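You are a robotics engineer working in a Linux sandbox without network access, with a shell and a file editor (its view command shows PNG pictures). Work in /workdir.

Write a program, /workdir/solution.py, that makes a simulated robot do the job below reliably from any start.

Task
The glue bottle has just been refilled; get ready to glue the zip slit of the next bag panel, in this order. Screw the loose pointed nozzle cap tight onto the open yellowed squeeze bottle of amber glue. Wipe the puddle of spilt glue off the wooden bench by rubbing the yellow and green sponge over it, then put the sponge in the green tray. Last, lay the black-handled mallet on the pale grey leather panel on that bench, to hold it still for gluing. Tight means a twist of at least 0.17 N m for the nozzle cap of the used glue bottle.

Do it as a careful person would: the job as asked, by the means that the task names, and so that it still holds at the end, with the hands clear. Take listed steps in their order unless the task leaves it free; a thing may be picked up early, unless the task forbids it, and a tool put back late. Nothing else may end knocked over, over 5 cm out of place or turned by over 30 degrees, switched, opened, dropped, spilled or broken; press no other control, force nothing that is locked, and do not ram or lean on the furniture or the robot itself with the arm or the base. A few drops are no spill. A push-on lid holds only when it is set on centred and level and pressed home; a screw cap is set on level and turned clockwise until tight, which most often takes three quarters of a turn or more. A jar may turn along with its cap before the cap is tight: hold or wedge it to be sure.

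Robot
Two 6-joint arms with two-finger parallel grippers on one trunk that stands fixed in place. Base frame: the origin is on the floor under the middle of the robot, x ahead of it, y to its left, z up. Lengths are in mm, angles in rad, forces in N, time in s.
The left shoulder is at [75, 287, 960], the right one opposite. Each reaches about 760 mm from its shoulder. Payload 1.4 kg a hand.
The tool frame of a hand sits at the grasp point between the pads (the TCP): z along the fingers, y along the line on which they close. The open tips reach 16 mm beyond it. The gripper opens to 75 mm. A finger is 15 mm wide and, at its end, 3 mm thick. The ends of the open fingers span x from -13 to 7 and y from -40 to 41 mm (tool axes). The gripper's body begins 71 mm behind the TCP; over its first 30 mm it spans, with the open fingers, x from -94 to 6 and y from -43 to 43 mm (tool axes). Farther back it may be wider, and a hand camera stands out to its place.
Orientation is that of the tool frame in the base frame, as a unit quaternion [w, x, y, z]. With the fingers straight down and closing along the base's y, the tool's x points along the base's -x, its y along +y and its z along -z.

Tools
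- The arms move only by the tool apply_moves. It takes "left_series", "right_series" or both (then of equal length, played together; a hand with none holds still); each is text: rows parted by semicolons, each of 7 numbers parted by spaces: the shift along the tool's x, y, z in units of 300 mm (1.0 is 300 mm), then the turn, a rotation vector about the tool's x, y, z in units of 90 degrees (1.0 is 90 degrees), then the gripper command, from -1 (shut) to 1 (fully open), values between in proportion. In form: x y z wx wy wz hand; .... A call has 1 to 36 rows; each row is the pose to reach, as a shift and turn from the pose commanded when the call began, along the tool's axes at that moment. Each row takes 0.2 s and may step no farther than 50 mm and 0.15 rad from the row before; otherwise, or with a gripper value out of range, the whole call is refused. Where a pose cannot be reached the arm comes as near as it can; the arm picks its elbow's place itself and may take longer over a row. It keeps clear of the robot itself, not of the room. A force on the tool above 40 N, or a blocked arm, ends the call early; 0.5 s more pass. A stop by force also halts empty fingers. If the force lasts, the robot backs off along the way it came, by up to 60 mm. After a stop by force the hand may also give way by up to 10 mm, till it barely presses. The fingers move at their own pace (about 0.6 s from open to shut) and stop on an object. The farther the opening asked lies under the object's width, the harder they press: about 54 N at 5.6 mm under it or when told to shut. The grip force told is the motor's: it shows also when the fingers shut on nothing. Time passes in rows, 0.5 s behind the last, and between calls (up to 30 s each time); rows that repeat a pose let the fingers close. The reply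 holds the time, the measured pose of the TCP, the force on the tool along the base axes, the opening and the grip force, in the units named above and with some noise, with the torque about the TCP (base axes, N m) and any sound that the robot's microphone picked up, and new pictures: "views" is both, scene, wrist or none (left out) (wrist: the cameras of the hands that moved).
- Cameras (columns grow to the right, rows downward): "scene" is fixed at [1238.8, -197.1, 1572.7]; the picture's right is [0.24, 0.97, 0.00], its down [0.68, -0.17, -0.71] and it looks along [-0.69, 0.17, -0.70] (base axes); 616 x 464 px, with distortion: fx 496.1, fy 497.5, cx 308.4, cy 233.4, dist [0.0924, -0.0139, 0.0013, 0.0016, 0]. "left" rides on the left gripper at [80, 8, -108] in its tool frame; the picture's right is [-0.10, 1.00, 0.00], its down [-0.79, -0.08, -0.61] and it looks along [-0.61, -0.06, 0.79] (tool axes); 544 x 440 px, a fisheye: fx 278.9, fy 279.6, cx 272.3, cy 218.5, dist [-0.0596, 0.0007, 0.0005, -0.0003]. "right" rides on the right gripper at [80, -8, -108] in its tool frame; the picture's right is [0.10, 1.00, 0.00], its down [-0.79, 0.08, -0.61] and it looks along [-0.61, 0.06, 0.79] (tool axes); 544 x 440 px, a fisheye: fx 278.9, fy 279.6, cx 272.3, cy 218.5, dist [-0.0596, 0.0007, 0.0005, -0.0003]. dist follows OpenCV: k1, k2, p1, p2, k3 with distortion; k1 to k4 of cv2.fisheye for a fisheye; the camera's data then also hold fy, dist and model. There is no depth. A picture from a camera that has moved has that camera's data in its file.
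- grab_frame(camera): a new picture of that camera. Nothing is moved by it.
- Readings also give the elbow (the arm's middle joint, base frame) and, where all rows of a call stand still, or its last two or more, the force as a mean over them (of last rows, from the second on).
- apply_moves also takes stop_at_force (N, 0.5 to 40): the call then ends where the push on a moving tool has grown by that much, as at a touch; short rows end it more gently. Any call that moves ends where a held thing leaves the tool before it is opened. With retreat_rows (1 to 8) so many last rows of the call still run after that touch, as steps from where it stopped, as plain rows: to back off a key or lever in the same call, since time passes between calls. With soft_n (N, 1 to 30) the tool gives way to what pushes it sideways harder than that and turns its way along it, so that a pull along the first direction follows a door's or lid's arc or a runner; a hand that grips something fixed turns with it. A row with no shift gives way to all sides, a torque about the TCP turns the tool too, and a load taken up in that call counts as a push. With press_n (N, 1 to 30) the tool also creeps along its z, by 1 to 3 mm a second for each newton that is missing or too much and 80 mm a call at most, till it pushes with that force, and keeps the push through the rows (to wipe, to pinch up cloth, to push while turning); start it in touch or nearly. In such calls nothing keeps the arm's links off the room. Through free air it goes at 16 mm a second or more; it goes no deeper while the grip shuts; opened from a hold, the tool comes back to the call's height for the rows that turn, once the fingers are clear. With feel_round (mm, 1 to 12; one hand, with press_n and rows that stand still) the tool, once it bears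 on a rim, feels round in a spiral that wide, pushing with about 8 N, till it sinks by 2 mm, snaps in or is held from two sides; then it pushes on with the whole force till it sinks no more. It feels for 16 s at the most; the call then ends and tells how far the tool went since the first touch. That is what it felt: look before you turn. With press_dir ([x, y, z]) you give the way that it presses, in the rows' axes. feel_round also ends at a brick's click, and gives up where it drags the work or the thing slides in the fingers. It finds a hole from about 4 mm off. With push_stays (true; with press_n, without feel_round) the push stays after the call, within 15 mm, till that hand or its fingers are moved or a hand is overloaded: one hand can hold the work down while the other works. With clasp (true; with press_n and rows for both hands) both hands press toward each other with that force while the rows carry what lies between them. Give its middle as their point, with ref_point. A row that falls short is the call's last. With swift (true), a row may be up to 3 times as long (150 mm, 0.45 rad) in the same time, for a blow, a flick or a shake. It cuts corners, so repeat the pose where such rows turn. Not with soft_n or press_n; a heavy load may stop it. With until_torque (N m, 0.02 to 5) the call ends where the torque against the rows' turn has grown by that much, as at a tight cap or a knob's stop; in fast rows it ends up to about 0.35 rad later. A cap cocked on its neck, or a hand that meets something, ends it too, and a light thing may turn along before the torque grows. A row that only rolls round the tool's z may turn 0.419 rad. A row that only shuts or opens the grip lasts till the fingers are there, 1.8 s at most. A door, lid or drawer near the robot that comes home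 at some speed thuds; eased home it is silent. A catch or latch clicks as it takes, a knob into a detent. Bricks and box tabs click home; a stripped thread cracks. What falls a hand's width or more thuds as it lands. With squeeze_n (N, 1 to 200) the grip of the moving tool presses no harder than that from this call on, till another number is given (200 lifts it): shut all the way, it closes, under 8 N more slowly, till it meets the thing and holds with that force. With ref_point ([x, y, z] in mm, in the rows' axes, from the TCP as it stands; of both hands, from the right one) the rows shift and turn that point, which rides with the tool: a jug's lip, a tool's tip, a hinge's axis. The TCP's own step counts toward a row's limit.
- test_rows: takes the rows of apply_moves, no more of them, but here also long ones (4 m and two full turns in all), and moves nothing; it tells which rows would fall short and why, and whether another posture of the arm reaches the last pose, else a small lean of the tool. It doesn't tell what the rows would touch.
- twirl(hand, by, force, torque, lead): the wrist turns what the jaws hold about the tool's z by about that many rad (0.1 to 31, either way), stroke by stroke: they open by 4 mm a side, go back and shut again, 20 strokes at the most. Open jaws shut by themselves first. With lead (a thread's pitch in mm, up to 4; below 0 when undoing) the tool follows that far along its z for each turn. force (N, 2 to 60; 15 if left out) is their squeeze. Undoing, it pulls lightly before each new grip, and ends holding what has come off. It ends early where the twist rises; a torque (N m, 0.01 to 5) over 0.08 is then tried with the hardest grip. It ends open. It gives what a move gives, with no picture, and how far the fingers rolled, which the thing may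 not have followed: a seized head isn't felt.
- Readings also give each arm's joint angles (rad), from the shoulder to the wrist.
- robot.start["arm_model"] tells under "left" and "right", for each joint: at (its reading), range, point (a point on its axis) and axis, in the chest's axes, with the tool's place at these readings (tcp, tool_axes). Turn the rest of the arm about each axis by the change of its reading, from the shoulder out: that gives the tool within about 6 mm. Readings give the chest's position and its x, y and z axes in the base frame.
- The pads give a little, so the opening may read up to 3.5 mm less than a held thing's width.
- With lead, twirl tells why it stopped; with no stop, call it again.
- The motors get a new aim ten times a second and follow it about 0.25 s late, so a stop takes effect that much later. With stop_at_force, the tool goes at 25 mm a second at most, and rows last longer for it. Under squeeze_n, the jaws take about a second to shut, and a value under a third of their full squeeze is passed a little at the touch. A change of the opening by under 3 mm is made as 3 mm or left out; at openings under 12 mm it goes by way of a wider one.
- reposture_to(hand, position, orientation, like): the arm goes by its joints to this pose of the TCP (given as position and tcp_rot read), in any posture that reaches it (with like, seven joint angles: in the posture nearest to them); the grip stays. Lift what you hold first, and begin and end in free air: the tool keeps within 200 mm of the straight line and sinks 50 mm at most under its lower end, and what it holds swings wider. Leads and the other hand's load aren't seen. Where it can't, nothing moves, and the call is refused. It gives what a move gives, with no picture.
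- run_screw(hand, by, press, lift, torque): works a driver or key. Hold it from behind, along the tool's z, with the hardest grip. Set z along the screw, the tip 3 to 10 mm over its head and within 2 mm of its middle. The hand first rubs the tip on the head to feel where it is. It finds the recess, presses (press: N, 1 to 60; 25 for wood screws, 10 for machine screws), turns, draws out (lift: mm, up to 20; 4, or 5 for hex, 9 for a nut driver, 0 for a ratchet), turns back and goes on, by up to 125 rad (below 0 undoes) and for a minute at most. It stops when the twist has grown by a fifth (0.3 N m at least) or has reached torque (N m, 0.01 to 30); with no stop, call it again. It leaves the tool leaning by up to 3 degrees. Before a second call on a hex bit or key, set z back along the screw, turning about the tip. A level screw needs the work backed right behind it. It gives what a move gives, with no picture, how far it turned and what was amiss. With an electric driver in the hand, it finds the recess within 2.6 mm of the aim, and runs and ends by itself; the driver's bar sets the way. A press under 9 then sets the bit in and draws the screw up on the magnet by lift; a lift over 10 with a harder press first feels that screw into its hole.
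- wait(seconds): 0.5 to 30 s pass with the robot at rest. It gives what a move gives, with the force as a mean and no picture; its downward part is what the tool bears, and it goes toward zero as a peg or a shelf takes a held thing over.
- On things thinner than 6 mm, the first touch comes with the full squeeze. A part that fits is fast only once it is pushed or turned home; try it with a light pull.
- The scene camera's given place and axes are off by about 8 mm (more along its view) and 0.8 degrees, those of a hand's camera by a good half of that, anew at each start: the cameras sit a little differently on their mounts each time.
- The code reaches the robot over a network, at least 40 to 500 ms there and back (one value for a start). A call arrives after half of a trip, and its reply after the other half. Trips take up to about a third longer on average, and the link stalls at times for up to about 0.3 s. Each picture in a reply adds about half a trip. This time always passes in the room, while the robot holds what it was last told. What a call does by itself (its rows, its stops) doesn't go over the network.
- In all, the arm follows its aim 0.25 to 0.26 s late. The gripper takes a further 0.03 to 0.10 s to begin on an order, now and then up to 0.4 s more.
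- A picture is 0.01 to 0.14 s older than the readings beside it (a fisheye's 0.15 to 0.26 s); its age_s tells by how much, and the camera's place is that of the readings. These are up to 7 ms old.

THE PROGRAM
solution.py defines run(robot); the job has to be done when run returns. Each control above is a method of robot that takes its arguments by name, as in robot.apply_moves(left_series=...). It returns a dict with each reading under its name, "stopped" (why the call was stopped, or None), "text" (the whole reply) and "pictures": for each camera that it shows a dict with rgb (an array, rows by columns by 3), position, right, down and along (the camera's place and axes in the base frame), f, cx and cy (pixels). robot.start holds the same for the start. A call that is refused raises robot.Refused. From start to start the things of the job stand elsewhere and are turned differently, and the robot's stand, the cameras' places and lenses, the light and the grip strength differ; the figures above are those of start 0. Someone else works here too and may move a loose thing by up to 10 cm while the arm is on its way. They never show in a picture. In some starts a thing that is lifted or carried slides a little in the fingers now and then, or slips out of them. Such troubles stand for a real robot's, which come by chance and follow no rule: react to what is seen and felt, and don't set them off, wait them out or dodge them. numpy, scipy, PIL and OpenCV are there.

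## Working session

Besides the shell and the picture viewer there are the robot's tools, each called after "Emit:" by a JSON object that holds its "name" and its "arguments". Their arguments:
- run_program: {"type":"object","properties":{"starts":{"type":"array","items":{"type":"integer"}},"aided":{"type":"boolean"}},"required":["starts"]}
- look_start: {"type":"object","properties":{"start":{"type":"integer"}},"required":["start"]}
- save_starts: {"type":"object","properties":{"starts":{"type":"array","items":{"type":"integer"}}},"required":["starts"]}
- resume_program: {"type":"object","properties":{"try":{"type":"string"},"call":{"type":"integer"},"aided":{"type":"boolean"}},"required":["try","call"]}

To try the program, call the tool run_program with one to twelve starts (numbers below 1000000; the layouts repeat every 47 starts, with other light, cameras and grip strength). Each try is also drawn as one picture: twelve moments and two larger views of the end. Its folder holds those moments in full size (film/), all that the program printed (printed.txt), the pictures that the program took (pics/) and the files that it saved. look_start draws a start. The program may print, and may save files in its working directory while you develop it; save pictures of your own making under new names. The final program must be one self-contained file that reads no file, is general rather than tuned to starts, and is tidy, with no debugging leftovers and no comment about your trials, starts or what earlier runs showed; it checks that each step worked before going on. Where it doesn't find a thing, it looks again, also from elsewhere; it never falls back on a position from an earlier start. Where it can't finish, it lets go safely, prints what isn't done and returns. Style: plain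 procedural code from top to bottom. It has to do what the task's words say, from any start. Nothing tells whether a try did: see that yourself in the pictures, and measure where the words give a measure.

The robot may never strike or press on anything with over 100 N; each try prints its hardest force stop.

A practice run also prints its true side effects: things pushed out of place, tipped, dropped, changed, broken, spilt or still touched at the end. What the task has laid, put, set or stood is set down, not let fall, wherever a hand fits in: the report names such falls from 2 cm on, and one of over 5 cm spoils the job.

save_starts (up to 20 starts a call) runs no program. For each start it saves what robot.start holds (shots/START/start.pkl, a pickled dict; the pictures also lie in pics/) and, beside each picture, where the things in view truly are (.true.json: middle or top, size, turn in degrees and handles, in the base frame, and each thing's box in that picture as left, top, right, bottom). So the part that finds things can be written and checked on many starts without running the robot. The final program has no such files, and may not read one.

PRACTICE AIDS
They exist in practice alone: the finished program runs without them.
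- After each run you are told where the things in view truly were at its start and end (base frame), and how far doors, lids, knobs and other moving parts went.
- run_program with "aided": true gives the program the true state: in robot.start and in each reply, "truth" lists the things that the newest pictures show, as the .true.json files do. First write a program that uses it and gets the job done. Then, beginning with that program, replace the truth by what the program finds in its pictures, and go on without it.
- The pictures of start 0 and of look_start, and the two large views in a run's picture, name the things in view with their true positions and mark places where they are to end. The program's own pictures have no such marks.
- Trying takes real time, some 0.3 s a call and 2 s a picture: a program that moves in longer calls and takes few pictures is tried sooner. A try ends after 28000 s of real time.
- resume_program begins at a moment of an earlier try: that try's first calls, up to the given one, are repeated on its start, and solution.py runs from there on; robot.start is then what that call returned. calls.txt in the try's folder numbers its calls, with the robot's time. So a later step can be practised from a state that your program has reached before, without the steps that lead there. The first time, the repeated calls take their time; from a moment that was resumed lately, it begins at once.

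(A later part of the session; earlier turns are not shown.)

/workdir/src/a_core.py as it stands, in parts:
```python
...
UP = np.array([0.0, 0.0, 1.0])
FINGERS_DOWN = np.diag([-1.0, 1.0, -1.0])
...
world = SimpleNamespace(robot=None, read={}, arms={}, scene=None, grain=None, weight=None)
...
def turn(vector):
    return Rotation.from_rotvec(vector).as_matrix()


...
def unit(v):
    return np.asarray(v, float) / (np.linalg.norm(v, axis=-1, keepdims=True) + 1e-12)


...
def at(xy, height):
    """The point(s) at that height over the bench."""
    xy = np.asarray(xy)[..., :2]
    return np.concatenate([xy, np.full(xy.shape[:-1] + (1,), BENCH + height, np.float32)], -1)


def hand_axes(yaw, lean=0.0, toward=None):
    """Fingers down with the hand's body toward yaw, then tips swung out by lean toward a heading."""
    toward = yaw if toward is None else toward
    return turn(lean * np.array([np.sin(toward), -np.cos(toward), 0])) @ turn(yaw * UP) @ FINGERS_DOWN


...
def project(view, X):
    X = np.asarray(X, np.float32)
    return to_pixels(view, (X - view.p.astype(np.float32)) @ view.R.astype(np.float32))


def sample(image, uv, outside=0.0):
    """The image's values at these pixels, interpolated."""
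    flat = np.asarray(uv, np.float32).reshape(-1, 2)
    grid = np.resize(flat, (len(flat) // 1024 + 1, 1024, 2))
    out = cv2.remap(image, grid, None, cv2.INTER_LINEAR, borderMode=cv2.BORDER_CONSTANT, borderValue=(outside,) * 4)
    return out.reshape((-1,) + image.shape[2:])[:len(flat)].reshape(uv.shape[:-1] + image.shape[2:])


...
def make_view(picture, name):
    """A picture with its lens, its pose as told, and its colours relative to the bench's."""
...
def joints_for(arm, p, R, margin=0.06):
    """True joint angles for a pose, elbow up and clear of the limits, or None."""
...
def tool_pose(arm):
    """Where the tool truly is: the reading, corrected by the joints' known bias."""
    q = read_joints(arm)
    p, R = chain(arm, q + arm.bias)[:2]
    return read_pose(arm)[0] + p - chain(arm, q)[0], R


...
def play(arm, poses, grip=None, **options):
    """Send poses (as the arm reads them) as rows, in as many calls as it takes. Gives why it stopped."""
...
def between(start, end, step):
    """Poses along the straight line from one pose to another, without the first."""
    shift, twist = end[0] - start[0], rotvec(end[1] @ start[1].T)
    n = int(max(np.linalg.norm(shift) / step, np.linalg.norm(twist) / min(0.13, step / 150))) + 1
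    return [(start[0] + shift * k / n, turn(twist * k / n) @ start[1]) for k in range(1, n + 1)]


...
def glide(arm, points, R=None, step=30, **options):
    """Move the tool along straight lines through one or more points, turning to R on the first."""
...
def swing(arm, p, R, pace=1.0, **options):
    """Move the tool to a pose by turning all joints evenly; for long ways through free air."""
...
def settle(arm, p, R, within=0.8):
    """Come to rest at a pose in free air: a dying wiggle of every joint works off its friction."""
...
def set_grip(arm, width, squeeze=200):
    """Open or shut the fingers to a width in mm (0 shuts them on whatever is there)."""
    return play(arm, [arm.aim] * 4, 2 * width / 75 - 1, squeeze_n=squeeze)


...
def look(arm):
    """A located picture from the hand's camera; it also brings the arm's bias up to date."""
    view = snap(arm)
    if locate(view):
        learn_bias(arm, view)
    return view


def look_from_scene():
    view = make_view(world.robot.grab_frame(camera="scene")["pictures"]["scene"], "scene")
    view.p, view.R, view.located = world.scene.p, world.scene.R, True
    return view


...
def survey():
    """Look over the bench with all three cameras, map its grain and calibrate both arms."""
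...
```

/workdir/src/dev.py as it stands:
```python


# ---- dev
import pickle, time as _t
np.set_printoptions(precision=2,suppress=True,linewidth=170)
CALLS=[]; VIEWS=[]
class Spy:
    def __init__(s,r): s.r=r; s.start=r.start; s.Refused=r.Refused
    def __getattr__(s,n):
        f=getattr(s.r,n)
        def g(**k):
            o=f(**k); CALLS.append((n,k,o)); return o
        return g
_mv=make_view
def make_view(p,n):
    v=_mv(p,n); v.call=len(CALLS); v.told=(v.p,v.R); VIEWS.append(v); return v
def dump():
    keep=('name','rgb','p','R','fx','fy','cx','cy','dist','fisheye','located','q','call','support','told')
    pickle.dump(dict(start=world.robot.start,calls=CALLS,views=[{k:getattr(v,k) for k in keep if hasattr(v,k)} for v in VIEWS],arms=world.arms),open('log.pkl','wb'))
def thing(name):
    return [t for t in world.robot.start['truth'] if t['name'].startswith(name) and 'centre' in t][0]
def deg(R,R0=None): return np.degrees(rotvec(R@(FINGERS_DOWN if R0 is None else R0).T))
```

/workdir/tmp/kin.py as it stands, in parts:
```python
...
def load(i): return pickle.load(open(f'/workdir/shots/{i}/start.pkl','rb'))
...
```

View /workdir/tmp/m.png

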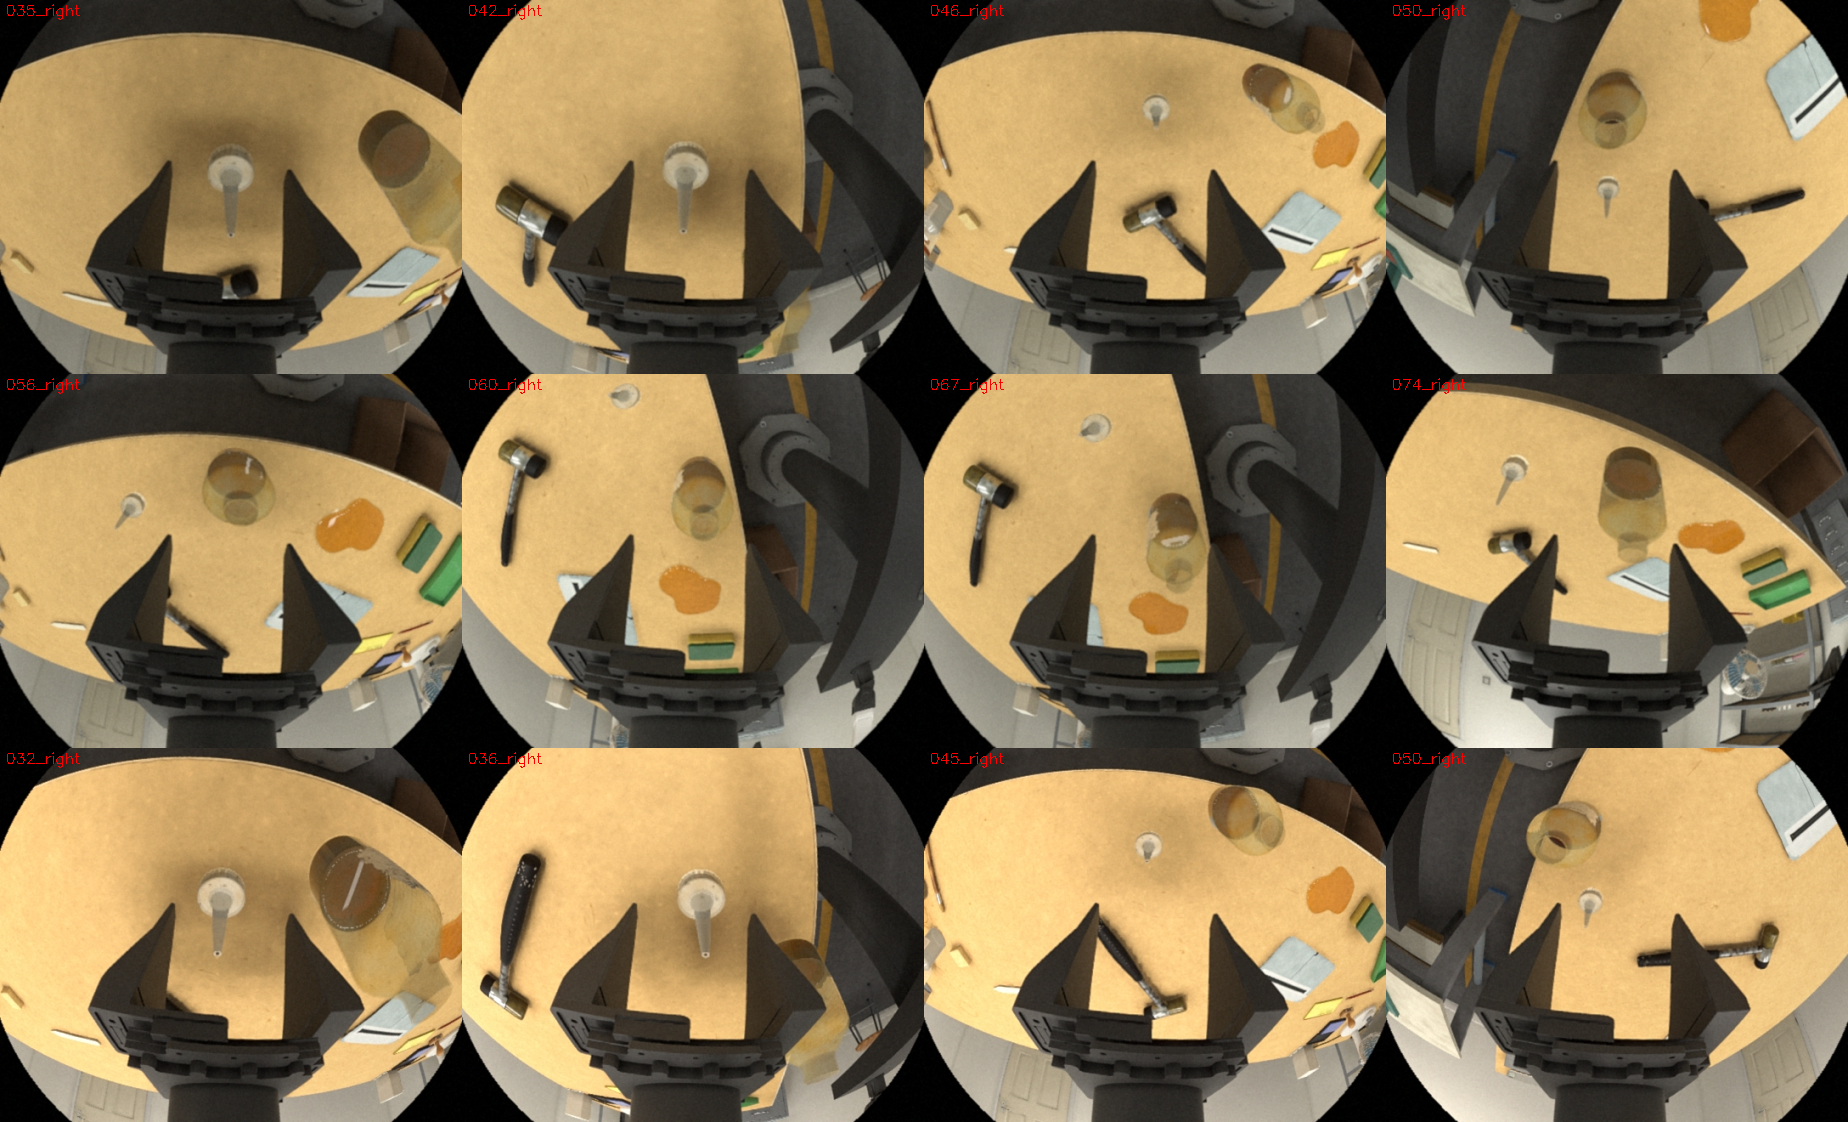

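```bash
cd /workdir; cat > tmp/off.py <<'E'
import pickle,sys,glob,numpy as np,cv2
np.set_printoptions(precision=2,suppress=True,linewidth=170)
for f in sorted(glob.glob('/workdir/src/[a-c]_*.py')): exec(compile(open(f).read(),f,'exec'))
def loadlog(d):
    L=pickle.load(open(f'/workdir/runs/{d}/log.pkl','rb')); V=[]
    for v in L['views']:
        pic=dict(rgb=v['rgb'],position=v['p'],right=v['R'][:,0],down=v['R'][:,1],along=v['R'][:,2],f=v['fx'],fy=v['fy'],cx=v['cx'],cy=v['cy'],dist=v['dist'],model='fisheye' if v['fisheye'] else 'radial')
        w=make_view(pic,v['name'])
        for k in v:
            if k!='rgb': setattr(w,k,v[k])
        V.append(w)
    L['V']=V; L['by']={v.call:v for v in V if v.call>0}; L['scene']=[v for v in V if v.name=='scene'][0]
    return L
def ring(xy,r,h,n=60):
    a=np.linspace(0,2*np.pi,n); return at(np.asarray(xy)+r*np.c_[np.cos(a),np.sin(a)],h)
def crop(v,X,half,size=450,curves=(),gain=1):
    c=project(v,np.array(X,float)); s=size/(2*half)
    M=np.array([[s,0,size/2-s*c[0]],[0,s,size/2-s*c[1]]],np.float32)
    im=cv2.warpAffine(v.rgb[:,:,::-1].copy(),M,(size,size),flags=cv2.INTER_CUBIC)
    if gain!=1: im=np.clip((im.astype(np.float32)-np.median(im,(0,1)))*gain+128,0,255).astype(np.uint8)
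    for cu in curves:
        for u in project(v,cu)@M[:,:2].T+M[:,2]: cv2.circle(im,(int(u[0]*8),int(u[1]*8)),8,(255,0,0),-1,cv2.LINE_AA,3)
    cv2.putText(im,f'{v.name} {v.call}',(4,14),0,0.5,(0,0,255),1)
    return im
def grid(ims,n,f='/workdir/tmp/m.png'):
    ims=list(ims)
    while len(ims)%n: ims.append(ims[0]*0)
    cv2.imwrite(f,np.vstack([np.hstack(ims[i:i+n]) for i in range(0,len(ims),n)]))
def truth(L,name):
    return [t for t in L['start']['truth'] if t['name'].startswith(name) and 'centre' in t][0]
E
cat > tmp/t9.py <<'E'
from off import *
L=loadlog('006_start3'); B=L['by']
cap=np.array([440,-360.]); bot=np.array([390,-231.])
ims=[crop(B[k],at(cap,25),55,gain=2) for k in (24,27,32,55)]+[crop(B[k],at(bot,70),70,gain=2.5) for k in (38,42,50,55)]
grid(ims,4)
E
cd tmp; python3 t9.py
```

```text
(no output)
```

View /workdir/tmp/m.png

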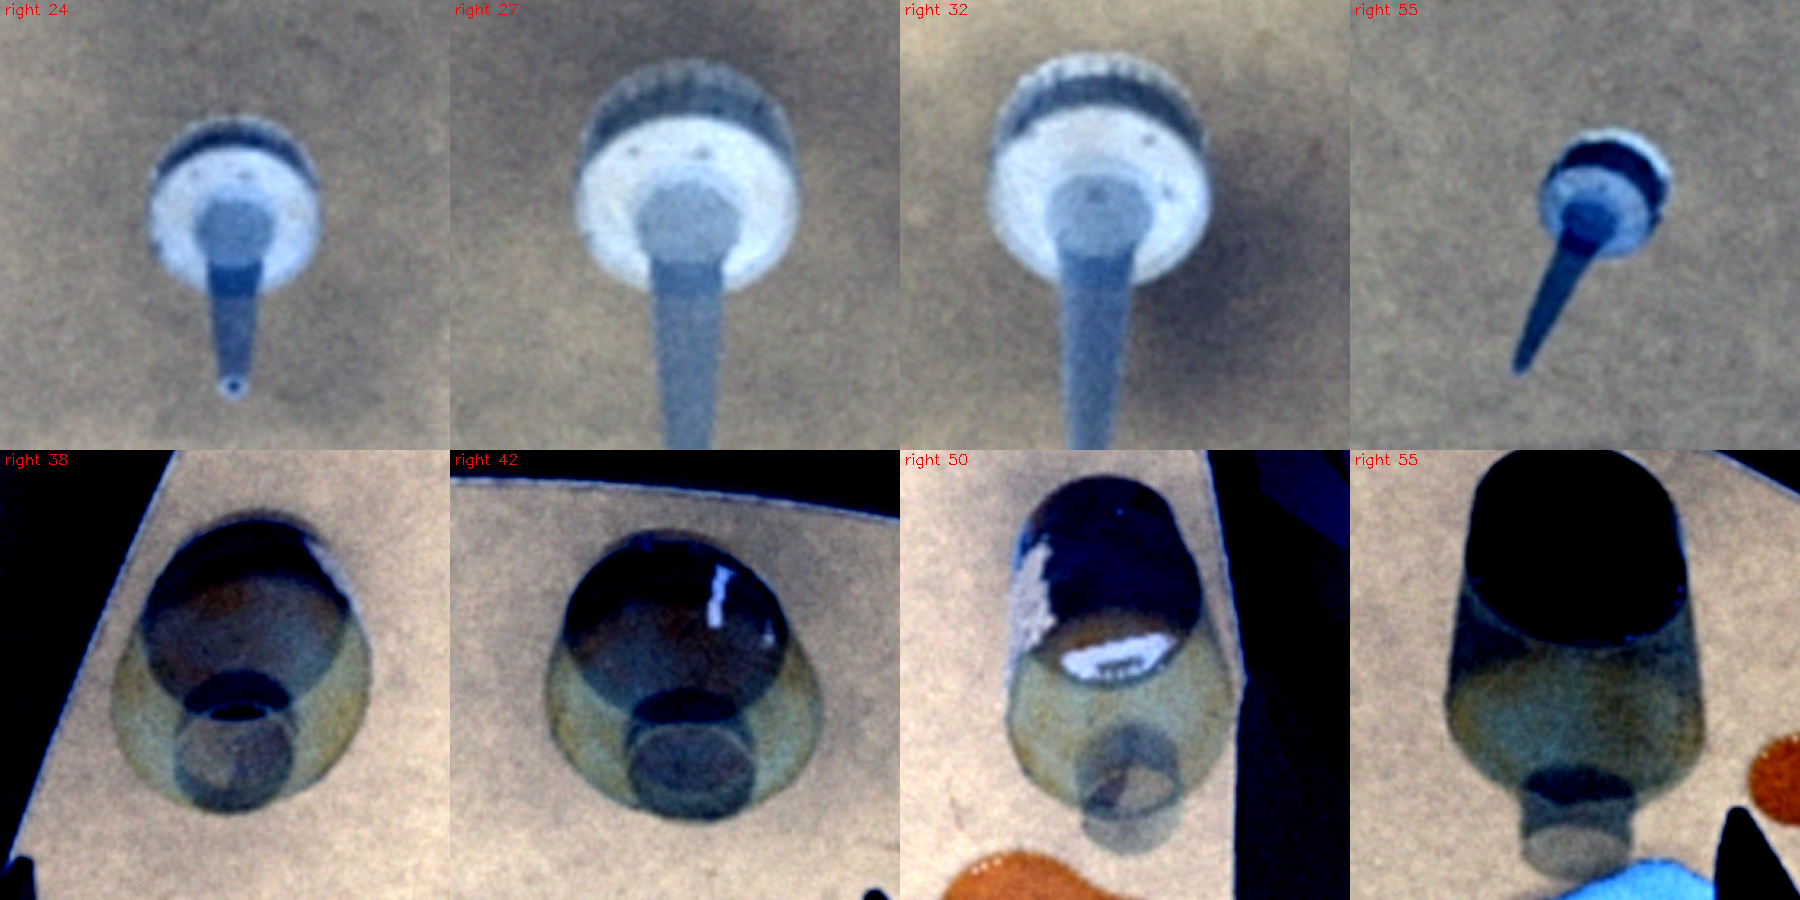

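```bash
cd /workdir; cat > src/b_see.py <<'E'


# ---------------------------------------------------------------- finding the things

# Outlines of the round things, as (height, radius).
BOTTLE = np.array([(0, 27), (2, 28), (82, 28), (92, 23), (101, 12.5), (102, 11.5), (118, 11.5)], float)
CAP = np.array([(0, 15.5), (14, 15.5), (15, 14.5), (15.5, 7), (22, 5.5), (67, 2)], float)


def contour(view, shape, foot, axis=UP):
    """Points on the silhouette of an upright round thing, their pixels, and outward normals there."""
    frame = turn(np.cross(UP, axis))
    eye = (view.p - foot) @ frame
    heights = np.union1d(shape[:, 0], np.arange(0, shape[-1, 0], 1.5))
    radii = np.interp(heights, *shape.T)
    angle = np.arange(0, 2 * np.pi, 0.035)
    out = np.tile(np.c_[np.cos(angle), np.sin(angle), 0 * angle], (len(heights), 1))
    X = out * np.repeat(radii, len(angle))[:, None] + np.repeat(heights, len(angle))[:, None] * UP
    slope = ((X[:, :2] - eye[:2]) / (X[:, 2:] - eye[2] + 1e-6)).astype(np.float32)
    rise = (heights - eye[2]).astype(np.float32)
    gap = np.hypot(eye[0] + slope[:, :1] * rise, eye[1] + slope[:, 1:] * rise) - radii
    keep = gap.min(1) > -0.02
    X, out = X[keep] @ frame.T + foot, out[keep] @ frame.T
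    uv = project(view, X)
    along = project(view, X + np.cross(axis, out)) - uv
    normal = unit(along[:, ::-1] * [1, -1])
    normal *= np.sign((normal * (project(view, X + out) - uv)).sum(1))[:, None]
    first = np.unique(np.round(uv / 2).astype(int), axis=0, return_index=True)[1]
    return X[first], uv[first], normal[first]


def edge_table(view, uv, normal, offsets):
    """How clearly the colour changes across each of these points, at each offset along its normal."""
    if not hasattr(view, "colour"):
        log = np.log(view.rgb.astype(np.float32) + 12)
        view.colour = cv2.GaussianBlur(np.dstack([log[..., 1], 2 * (log[..., 0] - log[..., 1]),
                                                  2 * (log[..., 1] - log[..., 2])]), (0, 0), 0.7)
    spots = uv[:, None] + normal[:, None] * offsets[:, None]
    across, along = normal[:, None], normal[:, None, ::-1] * [1, -1]
    change = sum(sample(view.colour, spots + across + s * along) - sample(view.colour, spots - across + s * along)
                 for s in (-1, 0, 1)) / 3
    strength = np.linalg.norm(change, axis=-1)
    return strength / (0.06 + cv2.dilate(strength.astype(np.float32), np.ones((1, 25), np.uint8)))


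def fit_round(views, shape, foot, reach, ways=np.eye(3)[:2], axis=UP, usable=None):
    """Shift a round thing along the given ways till its silhouettes lie on edges. Gives its foot and the fit, 0 to 1."""
    foot, offsets = np.array(foot, float), np.arange(-30, 30.01, 0.25)
    for span in (reach, min(reach, 2.0)):
        steps = np.linspace(-span, span, 33 if len(ways) < 3 else 17)
        shifts = np.array(list(itertools.product(steps, repeat=len(ways)))) @ ways
        total, count = 0, 0
        for view in views:
            X, uv, normal = contour(view, shape, foot, axis)
            keep = sample(np.ones(view.wood.shape, np.float32), uv) > 0.99
            if usable:
                keep &= usable(view, X, uv)
            X, uv, normal = X[keep], uv[keep], normal[keep]
            if len(X):
                rate = np.stack([((project(view, X + e) - uv) * normal).sum(1) for e in np.eye(3)])
                index = np.clip(np.round((shifts @ rate - offsets[0]) / 0.25), 0, len(offsets) - 1).astype(int)
                total = total + edge_table(view, uv, normal, offsets)[np.arange(len(X)), index].sum(1)
                count += len(X)
        if count < 20:
            return foot, 0.0
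        foot = foot + shifts[total.argmax()]
    return foot, total.max() / count
E
cat > tmp/t10.py <<'E'
from off import *
from scipy.optimize import minimize
import time
L=loadlog('006_start3'); B=L['by']; L2=loadlog('006_start38'); B2=L2['by']
sets={'cap':[([B[k] for k in (18,24,27,32,35,42,45,50,55)],[440,-360.]),([B2[k] for k in (15,21,25,28,34,38,41,53)],[440,-310.])],
      'bot':[([B[k] for k in (35,38,42,45,50,55)],[390,-231.]),([B2[k] for k in (38,41,46,49,53)],[380,-222.])]}
def score(views,shape,foot):
    s=0
    for v in views:
        X,uv,n=contour(v,shape,foot); s+=edge_table(v,uv,n,np.arange(-4,4.01,.25))[:,16].mean()
    return s/len(views)
ims=[]
for name,shape in (('cap',CAP),('bot',BOTTLE)):
    feet=[]
    for V,xy in sets[name]:
        t=time.time(); f,s=fit_round(V,shape,at(xy,0),16); feet.append(f); print(name,f,s,time.time()-t)
    shape=shape.copy()
    for it in range(3):
        for i in range(len(shape)):
            for j in (0,1):
                if i==0 and j==0: continue
                best=None
                for d in ((-1,-.5,0,.5,1) if j else (-3,-1.5,0,1.5,3)):
                    S=shape.copy(); S[i,j]+=d/(1+it)
                    if (np.diff(S[:,0])<=0).any(): continue
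                    sc=sum(score(V[::1 if name=='bot' else 2],S,f) for (V,_),f in zip(sets[name],feet))
                    if best is None or sc>best[0]: best=(sc,S)
                shape=best[1]
        feet=[fit_round(V,shape,f,2)[0] for (V,_),f in zip(sets[name],feet)]
        print(best[0]/2,shape.ravel(),feet)
    for (V,_),f in zip(sets[name],feet):
        print([np.round((fit_round([v],shape,f,4)[0]-f)[:2],1).tolist() for v in V])
    V=sets[name][0][0]; f=feet[0]
    ims+=[crop(v,f+[0,0,25 if name=='cap' else 70],55 if name=='cap' else 70,curves=[contour(v,shape,f)[0]]) for v in (V[1],V[2],V[-2],V[-1])]
grid(ims,4)
E
cd tmp; time python3 t10.py
```

```text
cap [ 444.38 -358.    760.  ] 0.7017953 0.2674708366394043
cap [ 430.12 -318.12  760.  ] 0.72308505 0.22731494903564453
0.72513425 [ 0.  16.  14.  15.5 15.  15.5 15.5  6.  23.5  5.5 67.   2. ] [array([ 444.5, -358. ,  760. ]), array([ 430.25, -318.12,  760.  ])]
0.7263448 [ 0.  16.  12.5 15.5 15.  15.5 15.5  5.5 23.5  5.5 67.   2. ] [array([ 444.5, -358. ,  760. ]), array([ 430.25, -318.12,  760.  ])]
0.726421 [ 0.   16.   11.5  15.33 15.   15.5  15.5   5.17 24.    5.5  67.    2.  ] [array([ 444.5, -358. ,  760. ]), array([ 430.25, -318.12,  760.  ])]
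[[-0.1, 0.0], [0.0, 0.0], [0.2, 0.0], [0.1, 0.1], [-0.4, 0.0], [-0.4, 0.0], [-0.8, 0.0], [-0.8, -0.1], [-0.6, 0.0]]
[[-0.4, -0.1], [0.0, 0.0], [0.2, 0.0], [-0.1, 0.1], [-0.4, 0.2], [-0.1, 0.2], [-0.2, 0.1], [-0.4, 0.0]]
bot [ 393.25 -231.25  760.  ] 0.49851263 0.2935304641723633
bot [ 376.12 -227.    760.  ] 0.45229223 0.2414848804473877
0.49518546 [  0.   26.    3.5  27.5  83.5  28.5  90.5  23.5 101.   13.  105.   10.5 115.   10.5] [array([ 392.62, -232.12,  760.  ]), array([ 375.62, -227.38,  760.  ])]
0.51912504 [  0.    25.5    5.    27.5   82.75  28.5   90.5   23.25 101.    13.5  105.    11.   113.5   10.25] [array([ 392.75, -232.25,  760.  ]), array([ 375.88, -227.38,  760.  ])]
0.5255225 [  0.    25.67   6.    27.33  82.25  28.5   90.5   23.42 101.    13.5  104.5   10.67 113.    10.58] [array([ 392.88, -232.38,  760.  ]), array([ 375.88, -227.5 ,  760.  ])]
[[-0.1, 0.2], [0.2, -0.6], [-0.2, -0.4], [-0.4, -0.1], [-0.1, 0.4], [-0.1, 0.1]]
[[0.0, -0.1], [-2.6, -1.0], [0.0, -0.6], [0.1, 0.2], [-6.0, -1.6]]
real	0m56.559s
user	0m49.723s
sys	0m6.176s
```

View /workdir/tmp/m.png

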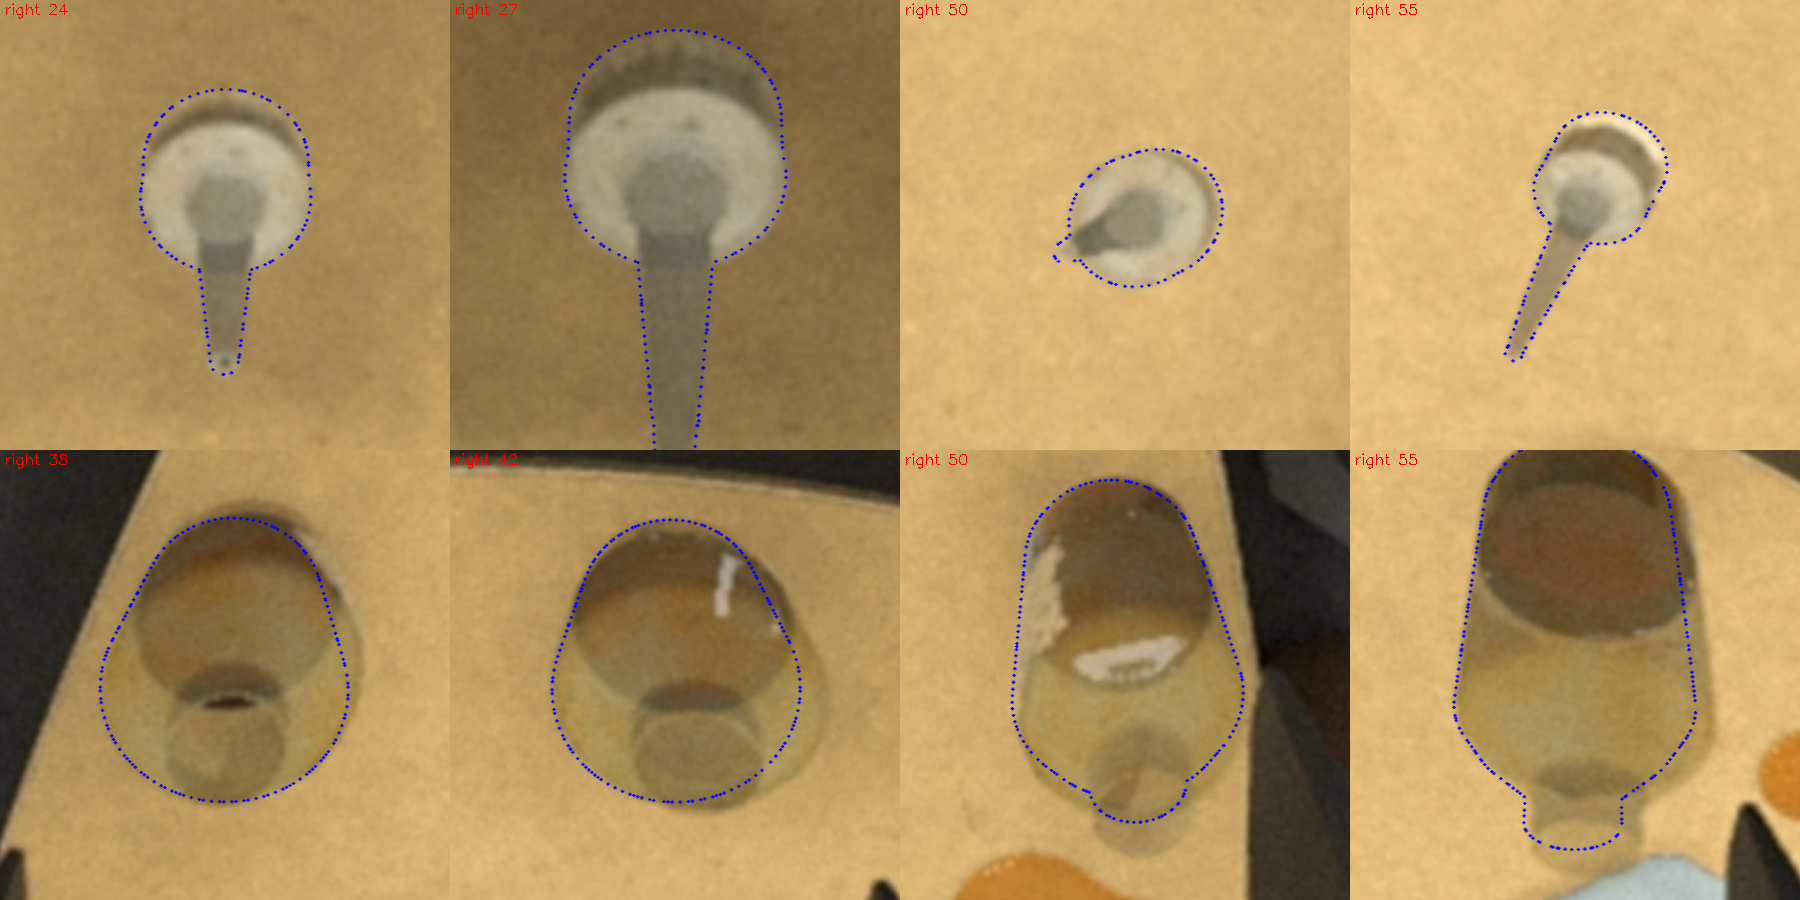

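```bash
cd /workdir; python3 - <<'E'
s=open('src/b_see.py').read()
a=s.index('# Outlines'); b=s.index('def edge_table')
s=s[:a]+'''# Outlines of the turned things, as (height, long radius, short radius).
BOTTLE = np.array([(0, 30, 26), (3, 32.5, 28), (82, 32.5, 28), (90, 28, 24), (101, 14, 14), (103, 12.5, 12.5), (118, 12.5, 12.5)], float)
CAP = np.array([(0, 15.8, 15.8), (15, 15.5, 15.5), (15.5, 6, 6), (23, 5.5, 5.5), (67, 2, 2)], float)


def contour(view, shape, foot, frame):
    """Points on the silhouette of a turned thing, their pixels, and the outward normals there."""
    eye = (view.p - foot) @ frame
    heights = np.union1d(shape[:, 0], np.arange(0, shape[-1, 0], 2.0))
    a, b = (np.interp(heights, shape[:, 0], shape[:, k]) for k in (1, 2))
    angle = np.arange(0, 2 * np.pi, 0.04)
    X = np.stack([np.outer(a, np.cos(angle)), np.outer(b, np.sin(angle)), np.outer(heights, angle ** 0)], -1)
    tangent = (np.roll(X, -1, 1) - np.roll(X, 1, 1)).reshape(-1, 3)
    X = X.reshape(-1, 3)
    slope = ((X[:, :2] - eye[:2]) / (X[:, 2:] - eye[2] + 1e-6)).astype(np.float32)
    rise = (heights - eye[2]).astype(np.float32)
    keep = np.hypot((eye[0] + slope[:, :1] * rise) / a, (eye[1] + slope[:, 1:] * rise) / b).min(1) > 0.999
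    X, tangent = X[keep] @ frame.T + foot, tangent[keep] @ frame.T
    uv = project(view, X)
    normal = unit((project(view, X + tangent) - project(view, X - tangent))[:, ::-1] * [1, -1])
    first = np.unique(np.round(uv / 2).astype(int), axis=0, return_index=True)[1]
    return X[first], uv[first], normal[first]


'''.replace('and the outward normals','and the normals')+s[b:]
s=s.replace("ways=np.eye(3)[:2], axis=UP, usable","frame=np.eye(3), ways=np.eye(3)[:2], usable").replace("contour(view, shape, foot, axis)","contour(view, shape, foot, frame)")
open('src/b_see.py','w').write(s)
E
cat > tmp/t10.py <<'E'
from off import *
import time
L=loadlog('006_start3'); B=L['by']; L2=loadlog('006_start38'); B2=L2['by']
sets=[([B[k] for k in (35,38,42,45,50,55)]+[L['V'][-1]],[393,-231.],78),([B2[k] for k in (38,41,46,49,53)]+[L2['V'][-1]],[376,-227.],-167)]
for V,_,_ in sets: V[-1].p,V[-1].R=(L if V is sets[0][0] else L2)['scene'].p,(L if V is sets[0][0] else L2)['scene'].R
def score(views,shape,foot,F):
    s=0
    for v in views:
        X,uv,n=contour(v,shape,foot,F); s+=edge_table(v,uv,n,np.arange(-4,4.01,.25))[:,16].mean()
    return s/len(views)
ims=[];shape=BOTTLE.copy();feet=[];Fs=[]
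for V,xy,yaw in sets:
    R=[(fit_round(V,shape,at(xy,0),6,turn(np.radians(y)*UP)),y) for y in range(yaw-90,yaw+90,15)]
    print(yaw,[(y,round(float(r[1]),2)) for r,y in R]); r,y=max(R,key=lambda a:a[0][1]); feet.append(r[0]);Fs.append(turn(np.radians(y)*UP))
for it in range(4):
    for i in range(len(shape)):
        for j in ((0,),(1,),(2,),(1,2)):
            if i==0 and j==(0,): continue
            if i>=5 and j in ((1,),(2,)): continue
            best=None
            for d in ((0,-1,1) if j!=(0,) else (0,-2,2)):
                S=shape.copy(); S[i,list(j)]+=d/(1+it)
                if (np.diff(S[:,0])<=0).any(): continue
                sc=sum(score(V,S,f,F) for (V,_,_),f,F in zip(sets,feet,Fs))
                if best is None or sc>best[0]: best=(sc,S)
            shape=best[1]
    feet=[fit_round(V,shape,f,2,F)[0] for (V,_,_),f,F in zip(sets,feet,Fs)]
    print(best[0]/2,shape.ravel(),feet)
for (V,_,_),f,F in zip(sets,feet,Fs):
    print([np.round((fit_round([v],shape,f,4,F)[0]-f)[:2],1).tolist() for v in V])
    ims+=[crop(v,f+[0,0,70],70,curves=[contour(v,shape,f,F)[0],ring(f[:2],shape[-1,1],shape[-1,0],20)],gain=1.5) for v in (V[1],V[2],V[-3],V[-2])]
grid(ims,4)
E
cd tmp; time python3 t10.py
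```

```text
78 [(-12, 0.44), (3, 0.43), (18, 0.45), (33, 0.44), (48, 0.47), (63, 0.56), (78, 0.59), (93, 0.56), (108, 0.51), (123, 0.46), (138, 0.42), (153, 0.43)]
-167 [(-257, 0.42), (-242, 0.41), (-227, 0.43), (-212, 0.46), (-197, 0.49), (-182, 0.59), (-167, 0.62), (-152, 0.55), (-137, 0.48), (-122, 0.44), (-107, 0.43), (-92, 0.43)]
0.6754924 [  0.   28.   24.    5.   31.5  28.   84.   32.5  28.   90.   28.   24.  101.   15.   15.  103.   12.5  12.5 118.   11.5  11.5] [array([ 393.  , -228.75,  760.  ]), array([ 372.5 , -228.25,  760.  ])]
0.68483853 [  0.   27.   23.    6.   31.5  28.   84.   32.   28.5  90.   28.5  24.5 101.   15.   14.5 103.   12.5  12.5 118.   12.   12. ] [array([ 392.88, -228.88,  760.  ]), array([ 372.5 , -228.38,  760.  ])]
0.68887335 [  0.    27.    23.33   6.    31.5   27.67  84.    32.    28.17  90.    28.5   24.83 101.    15.33  14.5  102.33  12.5   12.5  118.    12.    12.  ] [array([ 392.88, -228.75,  760.  ]), array([ 372.5 , -228.62,  760.  ])]
0.69309 [  0.    27.    23.33   5.5   31.75  27.42  84.5   32.    28.17  89.5   28.5   24.83 101.    15.33  14.5  102.33  12.5   12.5  118.    11.75  11.75] [array([ 392.88, -228.88,  760.  ]), array([ 372.5 , -228.62,  760.  ])]
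[[0.1, 0.5], [0.4, -0.2], [0.1, 0.0], [-0.4, 0.2], [-0.2, 0.1], [-0.2, -0.1], [0.1, -0.2]]
[[0.5, 0.6], [-0.1, 0.0], [-0.4, 0.0], [-0.1, 0.4], [0.0, 0.1], [-0.5, -0.2]]
real	0m45.339s
user	0m44.195s
sys	0m0.368s
```

View /workdir/tmp/m.png

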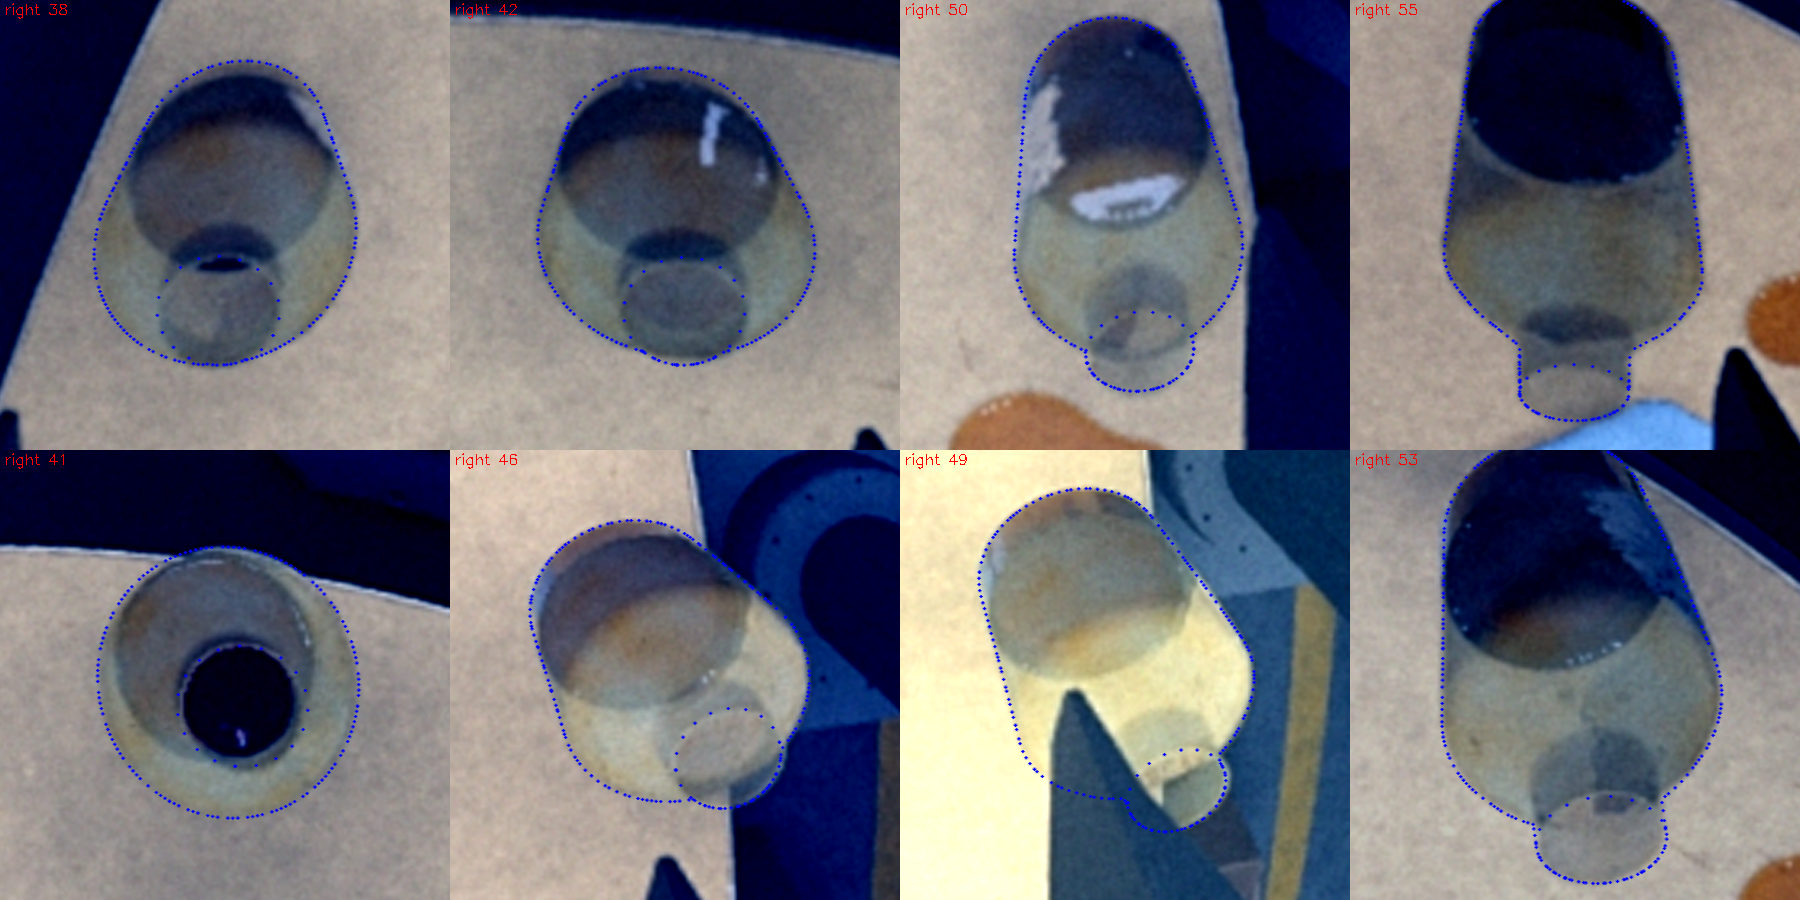

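```bash
cd /workdir; python3 - <<'E'
s=open('src/b_see.py').read()
a=s.index('BOTTLE = '); b=s.index('CAP = ')
s=s[:a]+'''BOTTLE = np.array([(0, 27, 23.3), (5.5, 31.8, 27.6), (84.5, 32, 28.1), (89.5, 28.5, 24.8), (101, 15.3, 14.5),
                   (102.5, 12.5, 12.5), (118, 11.8, 11.8)])
'''+s[b:]
open('src/b_see.py','w').write(s)
E
cat > src/exp.py <<'E'
def st(arm,tag=''):
    p,R=tool_pose(arm); r=world.read; n=arm.name
    print(len(CALLS),tag,p-[0,0,760],np.degrees(np.arcsin(R[:2,2])),'yaw %.0f'%np.degrees(np.arctan2(-R[1,0],-R[0,0])),'open',r[n+'_opening'],r[n+'_gripper_force'],'F',r[n+'_wrist_force'],'T',r[n+'_torque'],r['stopped'])
def extra(): print('   >>',[l for l in CALLS[-1][2]['text'].split('\n') if not l.startswith(('left_','right_','chest','time_s'))])
def run(robot):
    world.robot=Spy(robot)
    try:
        V=survey()
        arm=world.arms['right']; left=world.arms['left']
        swing(left,at([470,170],170),hand_axes(np.radians(-60),0.75)); look(left)
        for yaw in (30,-60,100):
            swing(arm,at([470,-80],70),hand_axes(np.radians(yaw))); look(arm); v=look(left); v.other=tool_pose(arm); CALLS[-1][2]['other']=tool_pose(arm); look_from_scene(); CALLS[-1][2]['other']=tool_pose(arm)
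        swing(arm,at([450,-120],200),hand_axes(np.radians(20)))
        swing(left,at([380,380],235),hand_axes(0,0.2))
        bt=thing('used'); F=turn(np.radians(bt['yaw'])*UP)
        vs=[]
        for yaw in (40,-40):
            swing(arm,at(bt['centre'],165),hand_axes(np.radians(yaw))); vs.append(look(arm))
        bot,s=fit_round(vs,BOTTLE,at(bt['centre'],0),16,F); bot,s=fit_round(vs,BOTTLE,bot,3,F); print('bottle',bot,s)
        cap=at(thing('nozzle')['centre'],0); R=hand_axes(np.radians(-20))
        swing(arm,at(cap,165),R); glide(arm,at(cap,90),R); v=look(arm)
        cap,s=fit_round([v],CAP,cap,16); print('cap',cap,s)
        glide(arm,at(cap,40),R); settle(arm,at(cap,40),R); v=look(arm); cap,s=fit_round([v],CAP,cap,4); print('cap',cap,s)
        set_grip(arm,48); settle(arm,at(cap,32),R,0.5); st(arm,'settled')
        glide(arm,at(cap,17),R,step=5); st(arm,'down')
        set_grip(arm,0,20); st(arm,'shut')
        v=look(arm); p,Rr=tool_pose(arm); c2,s=fit_round([v],CAP,cap,4); held=(c2-p)@Rr; print('cap',c2,s,held)
        glide(arm,at(cap,170),R); st(arm,'lifted')
        R=hand_axes(np.radians(70))
        swing(arm,at(bot,170),R); v=look(arm); p,Rr=tool_pose(arm)
        c3,s=fit_round([v],CAP,p+Rr@held,4,Rr@FINGERS_DOWN); print('held',(c3-p)@Rr,s)
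        b2,s=fit_round([v],BOTTLE,bot,4,F); print('bottle',b2,s)
        tgt=at(bot,118+10)-R@held
        settle(arm,tgt,R,0.5); look(arm); settle(arm,tgt,R,0.4); st(arm,'over'); print(tgt)
        for k in range(8):
            tgt=tgt-[0,0,3]; glide(arm,tgt,R,step=3); st(arm,'step')
            if world.read['right_wrist_force'][2]>6: break
        look(arm); look_from_scene()
        play(arm,[arm.aim]*8,press_n=10); st(arm,'press'); extra()
        for stroke in range(3):
            for k in range(3):
                p0,R0=arm.aim
                play(arm,between(arm.aim,(p0,R0@turn([0,0,np.radians(50)])),15),press_n=10,until_torque=0.25); st(arm,'turn'); extra()
                if world.read['stopped']: break
            look(arm)
            if world.read['stopped']: break
            set_grip(arm,45); p,_=tool_pose(arm); glide(arm,np.r_[bot[:2],p[2]],R); st(arm,'back'); set_grip(arm,0,40); st(arm,'shut')
        set_grip(arm,60); glide(arm,at(bot,200)); look(arm); look_from_scene()
    finally: dump()
E
cat src/a_core.py src/b_see.py src/dev.py src/exp.py > solution.py
```

```text
(no output)
```

Emit:
{"name": "run_program", "arguments": {"starts": [3], "aided": true}}

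```text
start 3: the program crashed; ended at 45 s after 26 calls; force stops 0; side effects: sponge was laid on the spill, not wiped over it; picture: runs/007_start3/film.png
truly, at the start (base frame, mm): used glue bottle middle [403.0, -237.0, 819.0], turned 91.0 degrees; sponge middle [451.0, 107.0, 776.0]; tray for finished tags top [515.0, 328.0, 763.0], turned 165.0 degrees; two-faced mallet middle [691.0, -289.0, 772.0], turned 128.0 degrees; top panel of the left pile middle [650.0, -36.0, 763.0], its own corners [[611.0, 78.0, 764.0], [549.0, -103.0, 762.0], [674.0, -146.0, 763.0], [736.0, 36.0, 762.0]], 100% lying open; nozzle cap of the used glue bottle middle [440.0, -360.0, 793.0], turned -90.0 degrees; tray for finished tags middle [515.0, 328.0, 772.0], turned 165.0 degrees
truly, at the end (base frame, mm): used glue bottle middle [403.0, -237.0, 819.0], turned 91.0 degrees; sponge middle [451.0, 107.0, 776.0]; tray for finished tags top [515.0, 328.0, 763.0], turned 165.0 degrees; two-faced mallet middle [691.0, -289.0, 772.0], turned 128.0 degrees; top panel of the left pile middle [650.0, -36.0, 763.0], its own corners [[611.0, 78.0, 764.0], [549.0, -103.0, 762.0], [674.0, -146.0, 763.0], [736.0, 36.0, 762.0]], 100% lying open; tray for finished tags middle [515.0, 328.0, 772.0], turned 165.0 degrees; nozzle cap of the used glue bottle middle [440.0, -360.0, 793.0], turned -90.0 degrees; pad of work tickets middle [780.0, 185.0, 763.0], turned -84.0 degrees; pencil middle [730.0, 360.0, 764.0], turned -80.0 degrees; rubber stamp middle [820.0, 360.0, 799.0], turned -85.0 degrees
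Traceback (most recent call last):
  File "solution.py", line 581, in run
    swing(arm,at([450,-120],200),hand_axes(np.radians(20)))
    ~~~~~^^^^^^^^^^^^^^^^^^^^^^^^^^^^^^^^^^^^^^^^^^^^^^^^^^
  File "solution.py", line 322, in swing
    q0, q1 = read_joints(arm), need_joints(arm, p, R)
                               ~~~~~~~~~~~^^^^^^^^^^^
  File "solution.py", line 307, in need_joints
    raise Trouble(f"the {arm.name} hand cannot reach {np.round(p)}")
<run_path>.Trouble: the right hand cannot reach [ 450. -120.  960.]
```

```bash
cd /workdir; cat > tmp/t11.py <<'E'
from off import *
L=loadlog('007_start3'); ims=[];ims2=[]
def box(p,R,x0,x1,y0,y1,z0,z1):
    c=np.array(list(itertools.product((x0,x1),(y0,y1),(z0,z1))),float); pts=[]
    for i,j in itertools.combinations(range(8),2):
        if (c[i]!=c[j]).sum()==1: pts+=list(np.linspace(c[i],c[j],12))
    return np.array(pts)@R.T+p
for v in L['V']:
    if v.call and 'other' in L['calls'][v.call-1][2]:
        p,R=L['calls'][v.call-1][2]['other']
        if v.name=='scene': v.p,v.R=L['scene'].p,L['scene'].R
        v.rgb=(255*(v.rgb/255.)**0.6).astype(np.uint8)
        cu=[box(p,R,-94,6,-43,43,-101,-71),box(p,R,70,100,-25,10,-125,-100),np.array([[7,-39,16],[7,39,16]])@R.T+p]
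        im=crop(v,p+R@[-15,0,-70],170 if v.name=='left' else 75,600,cu)
        if v.name=='left': im=cv2.rotate(im,cv2.ROTATE_180)
        (ims if v.name=='left' else ims2).append(im)
grid(ims+ims2,3)
a=L['arms']['right']
for z in (20,130,160,180,200,235):
    print(z,[max([x for x in range(350,620,5) if joints_for(a,at([x,-300],z),hand_axes(np.radians(y)),0.03) is not None] or [0])-60 for y in (0,30,60,90,110)])
E
cd tmp; python3 t11.py
```

```text
20 [485, 490, 505, 525, 540]
130 [455, 460, 475, 495, 510]
160 [435, 440, 455, 480, 495]
180 [420, 425, 440, 460, 475]
200 [400, 405, 420, 445, 460]
235 [355, 360, 375, 395, 410]
```

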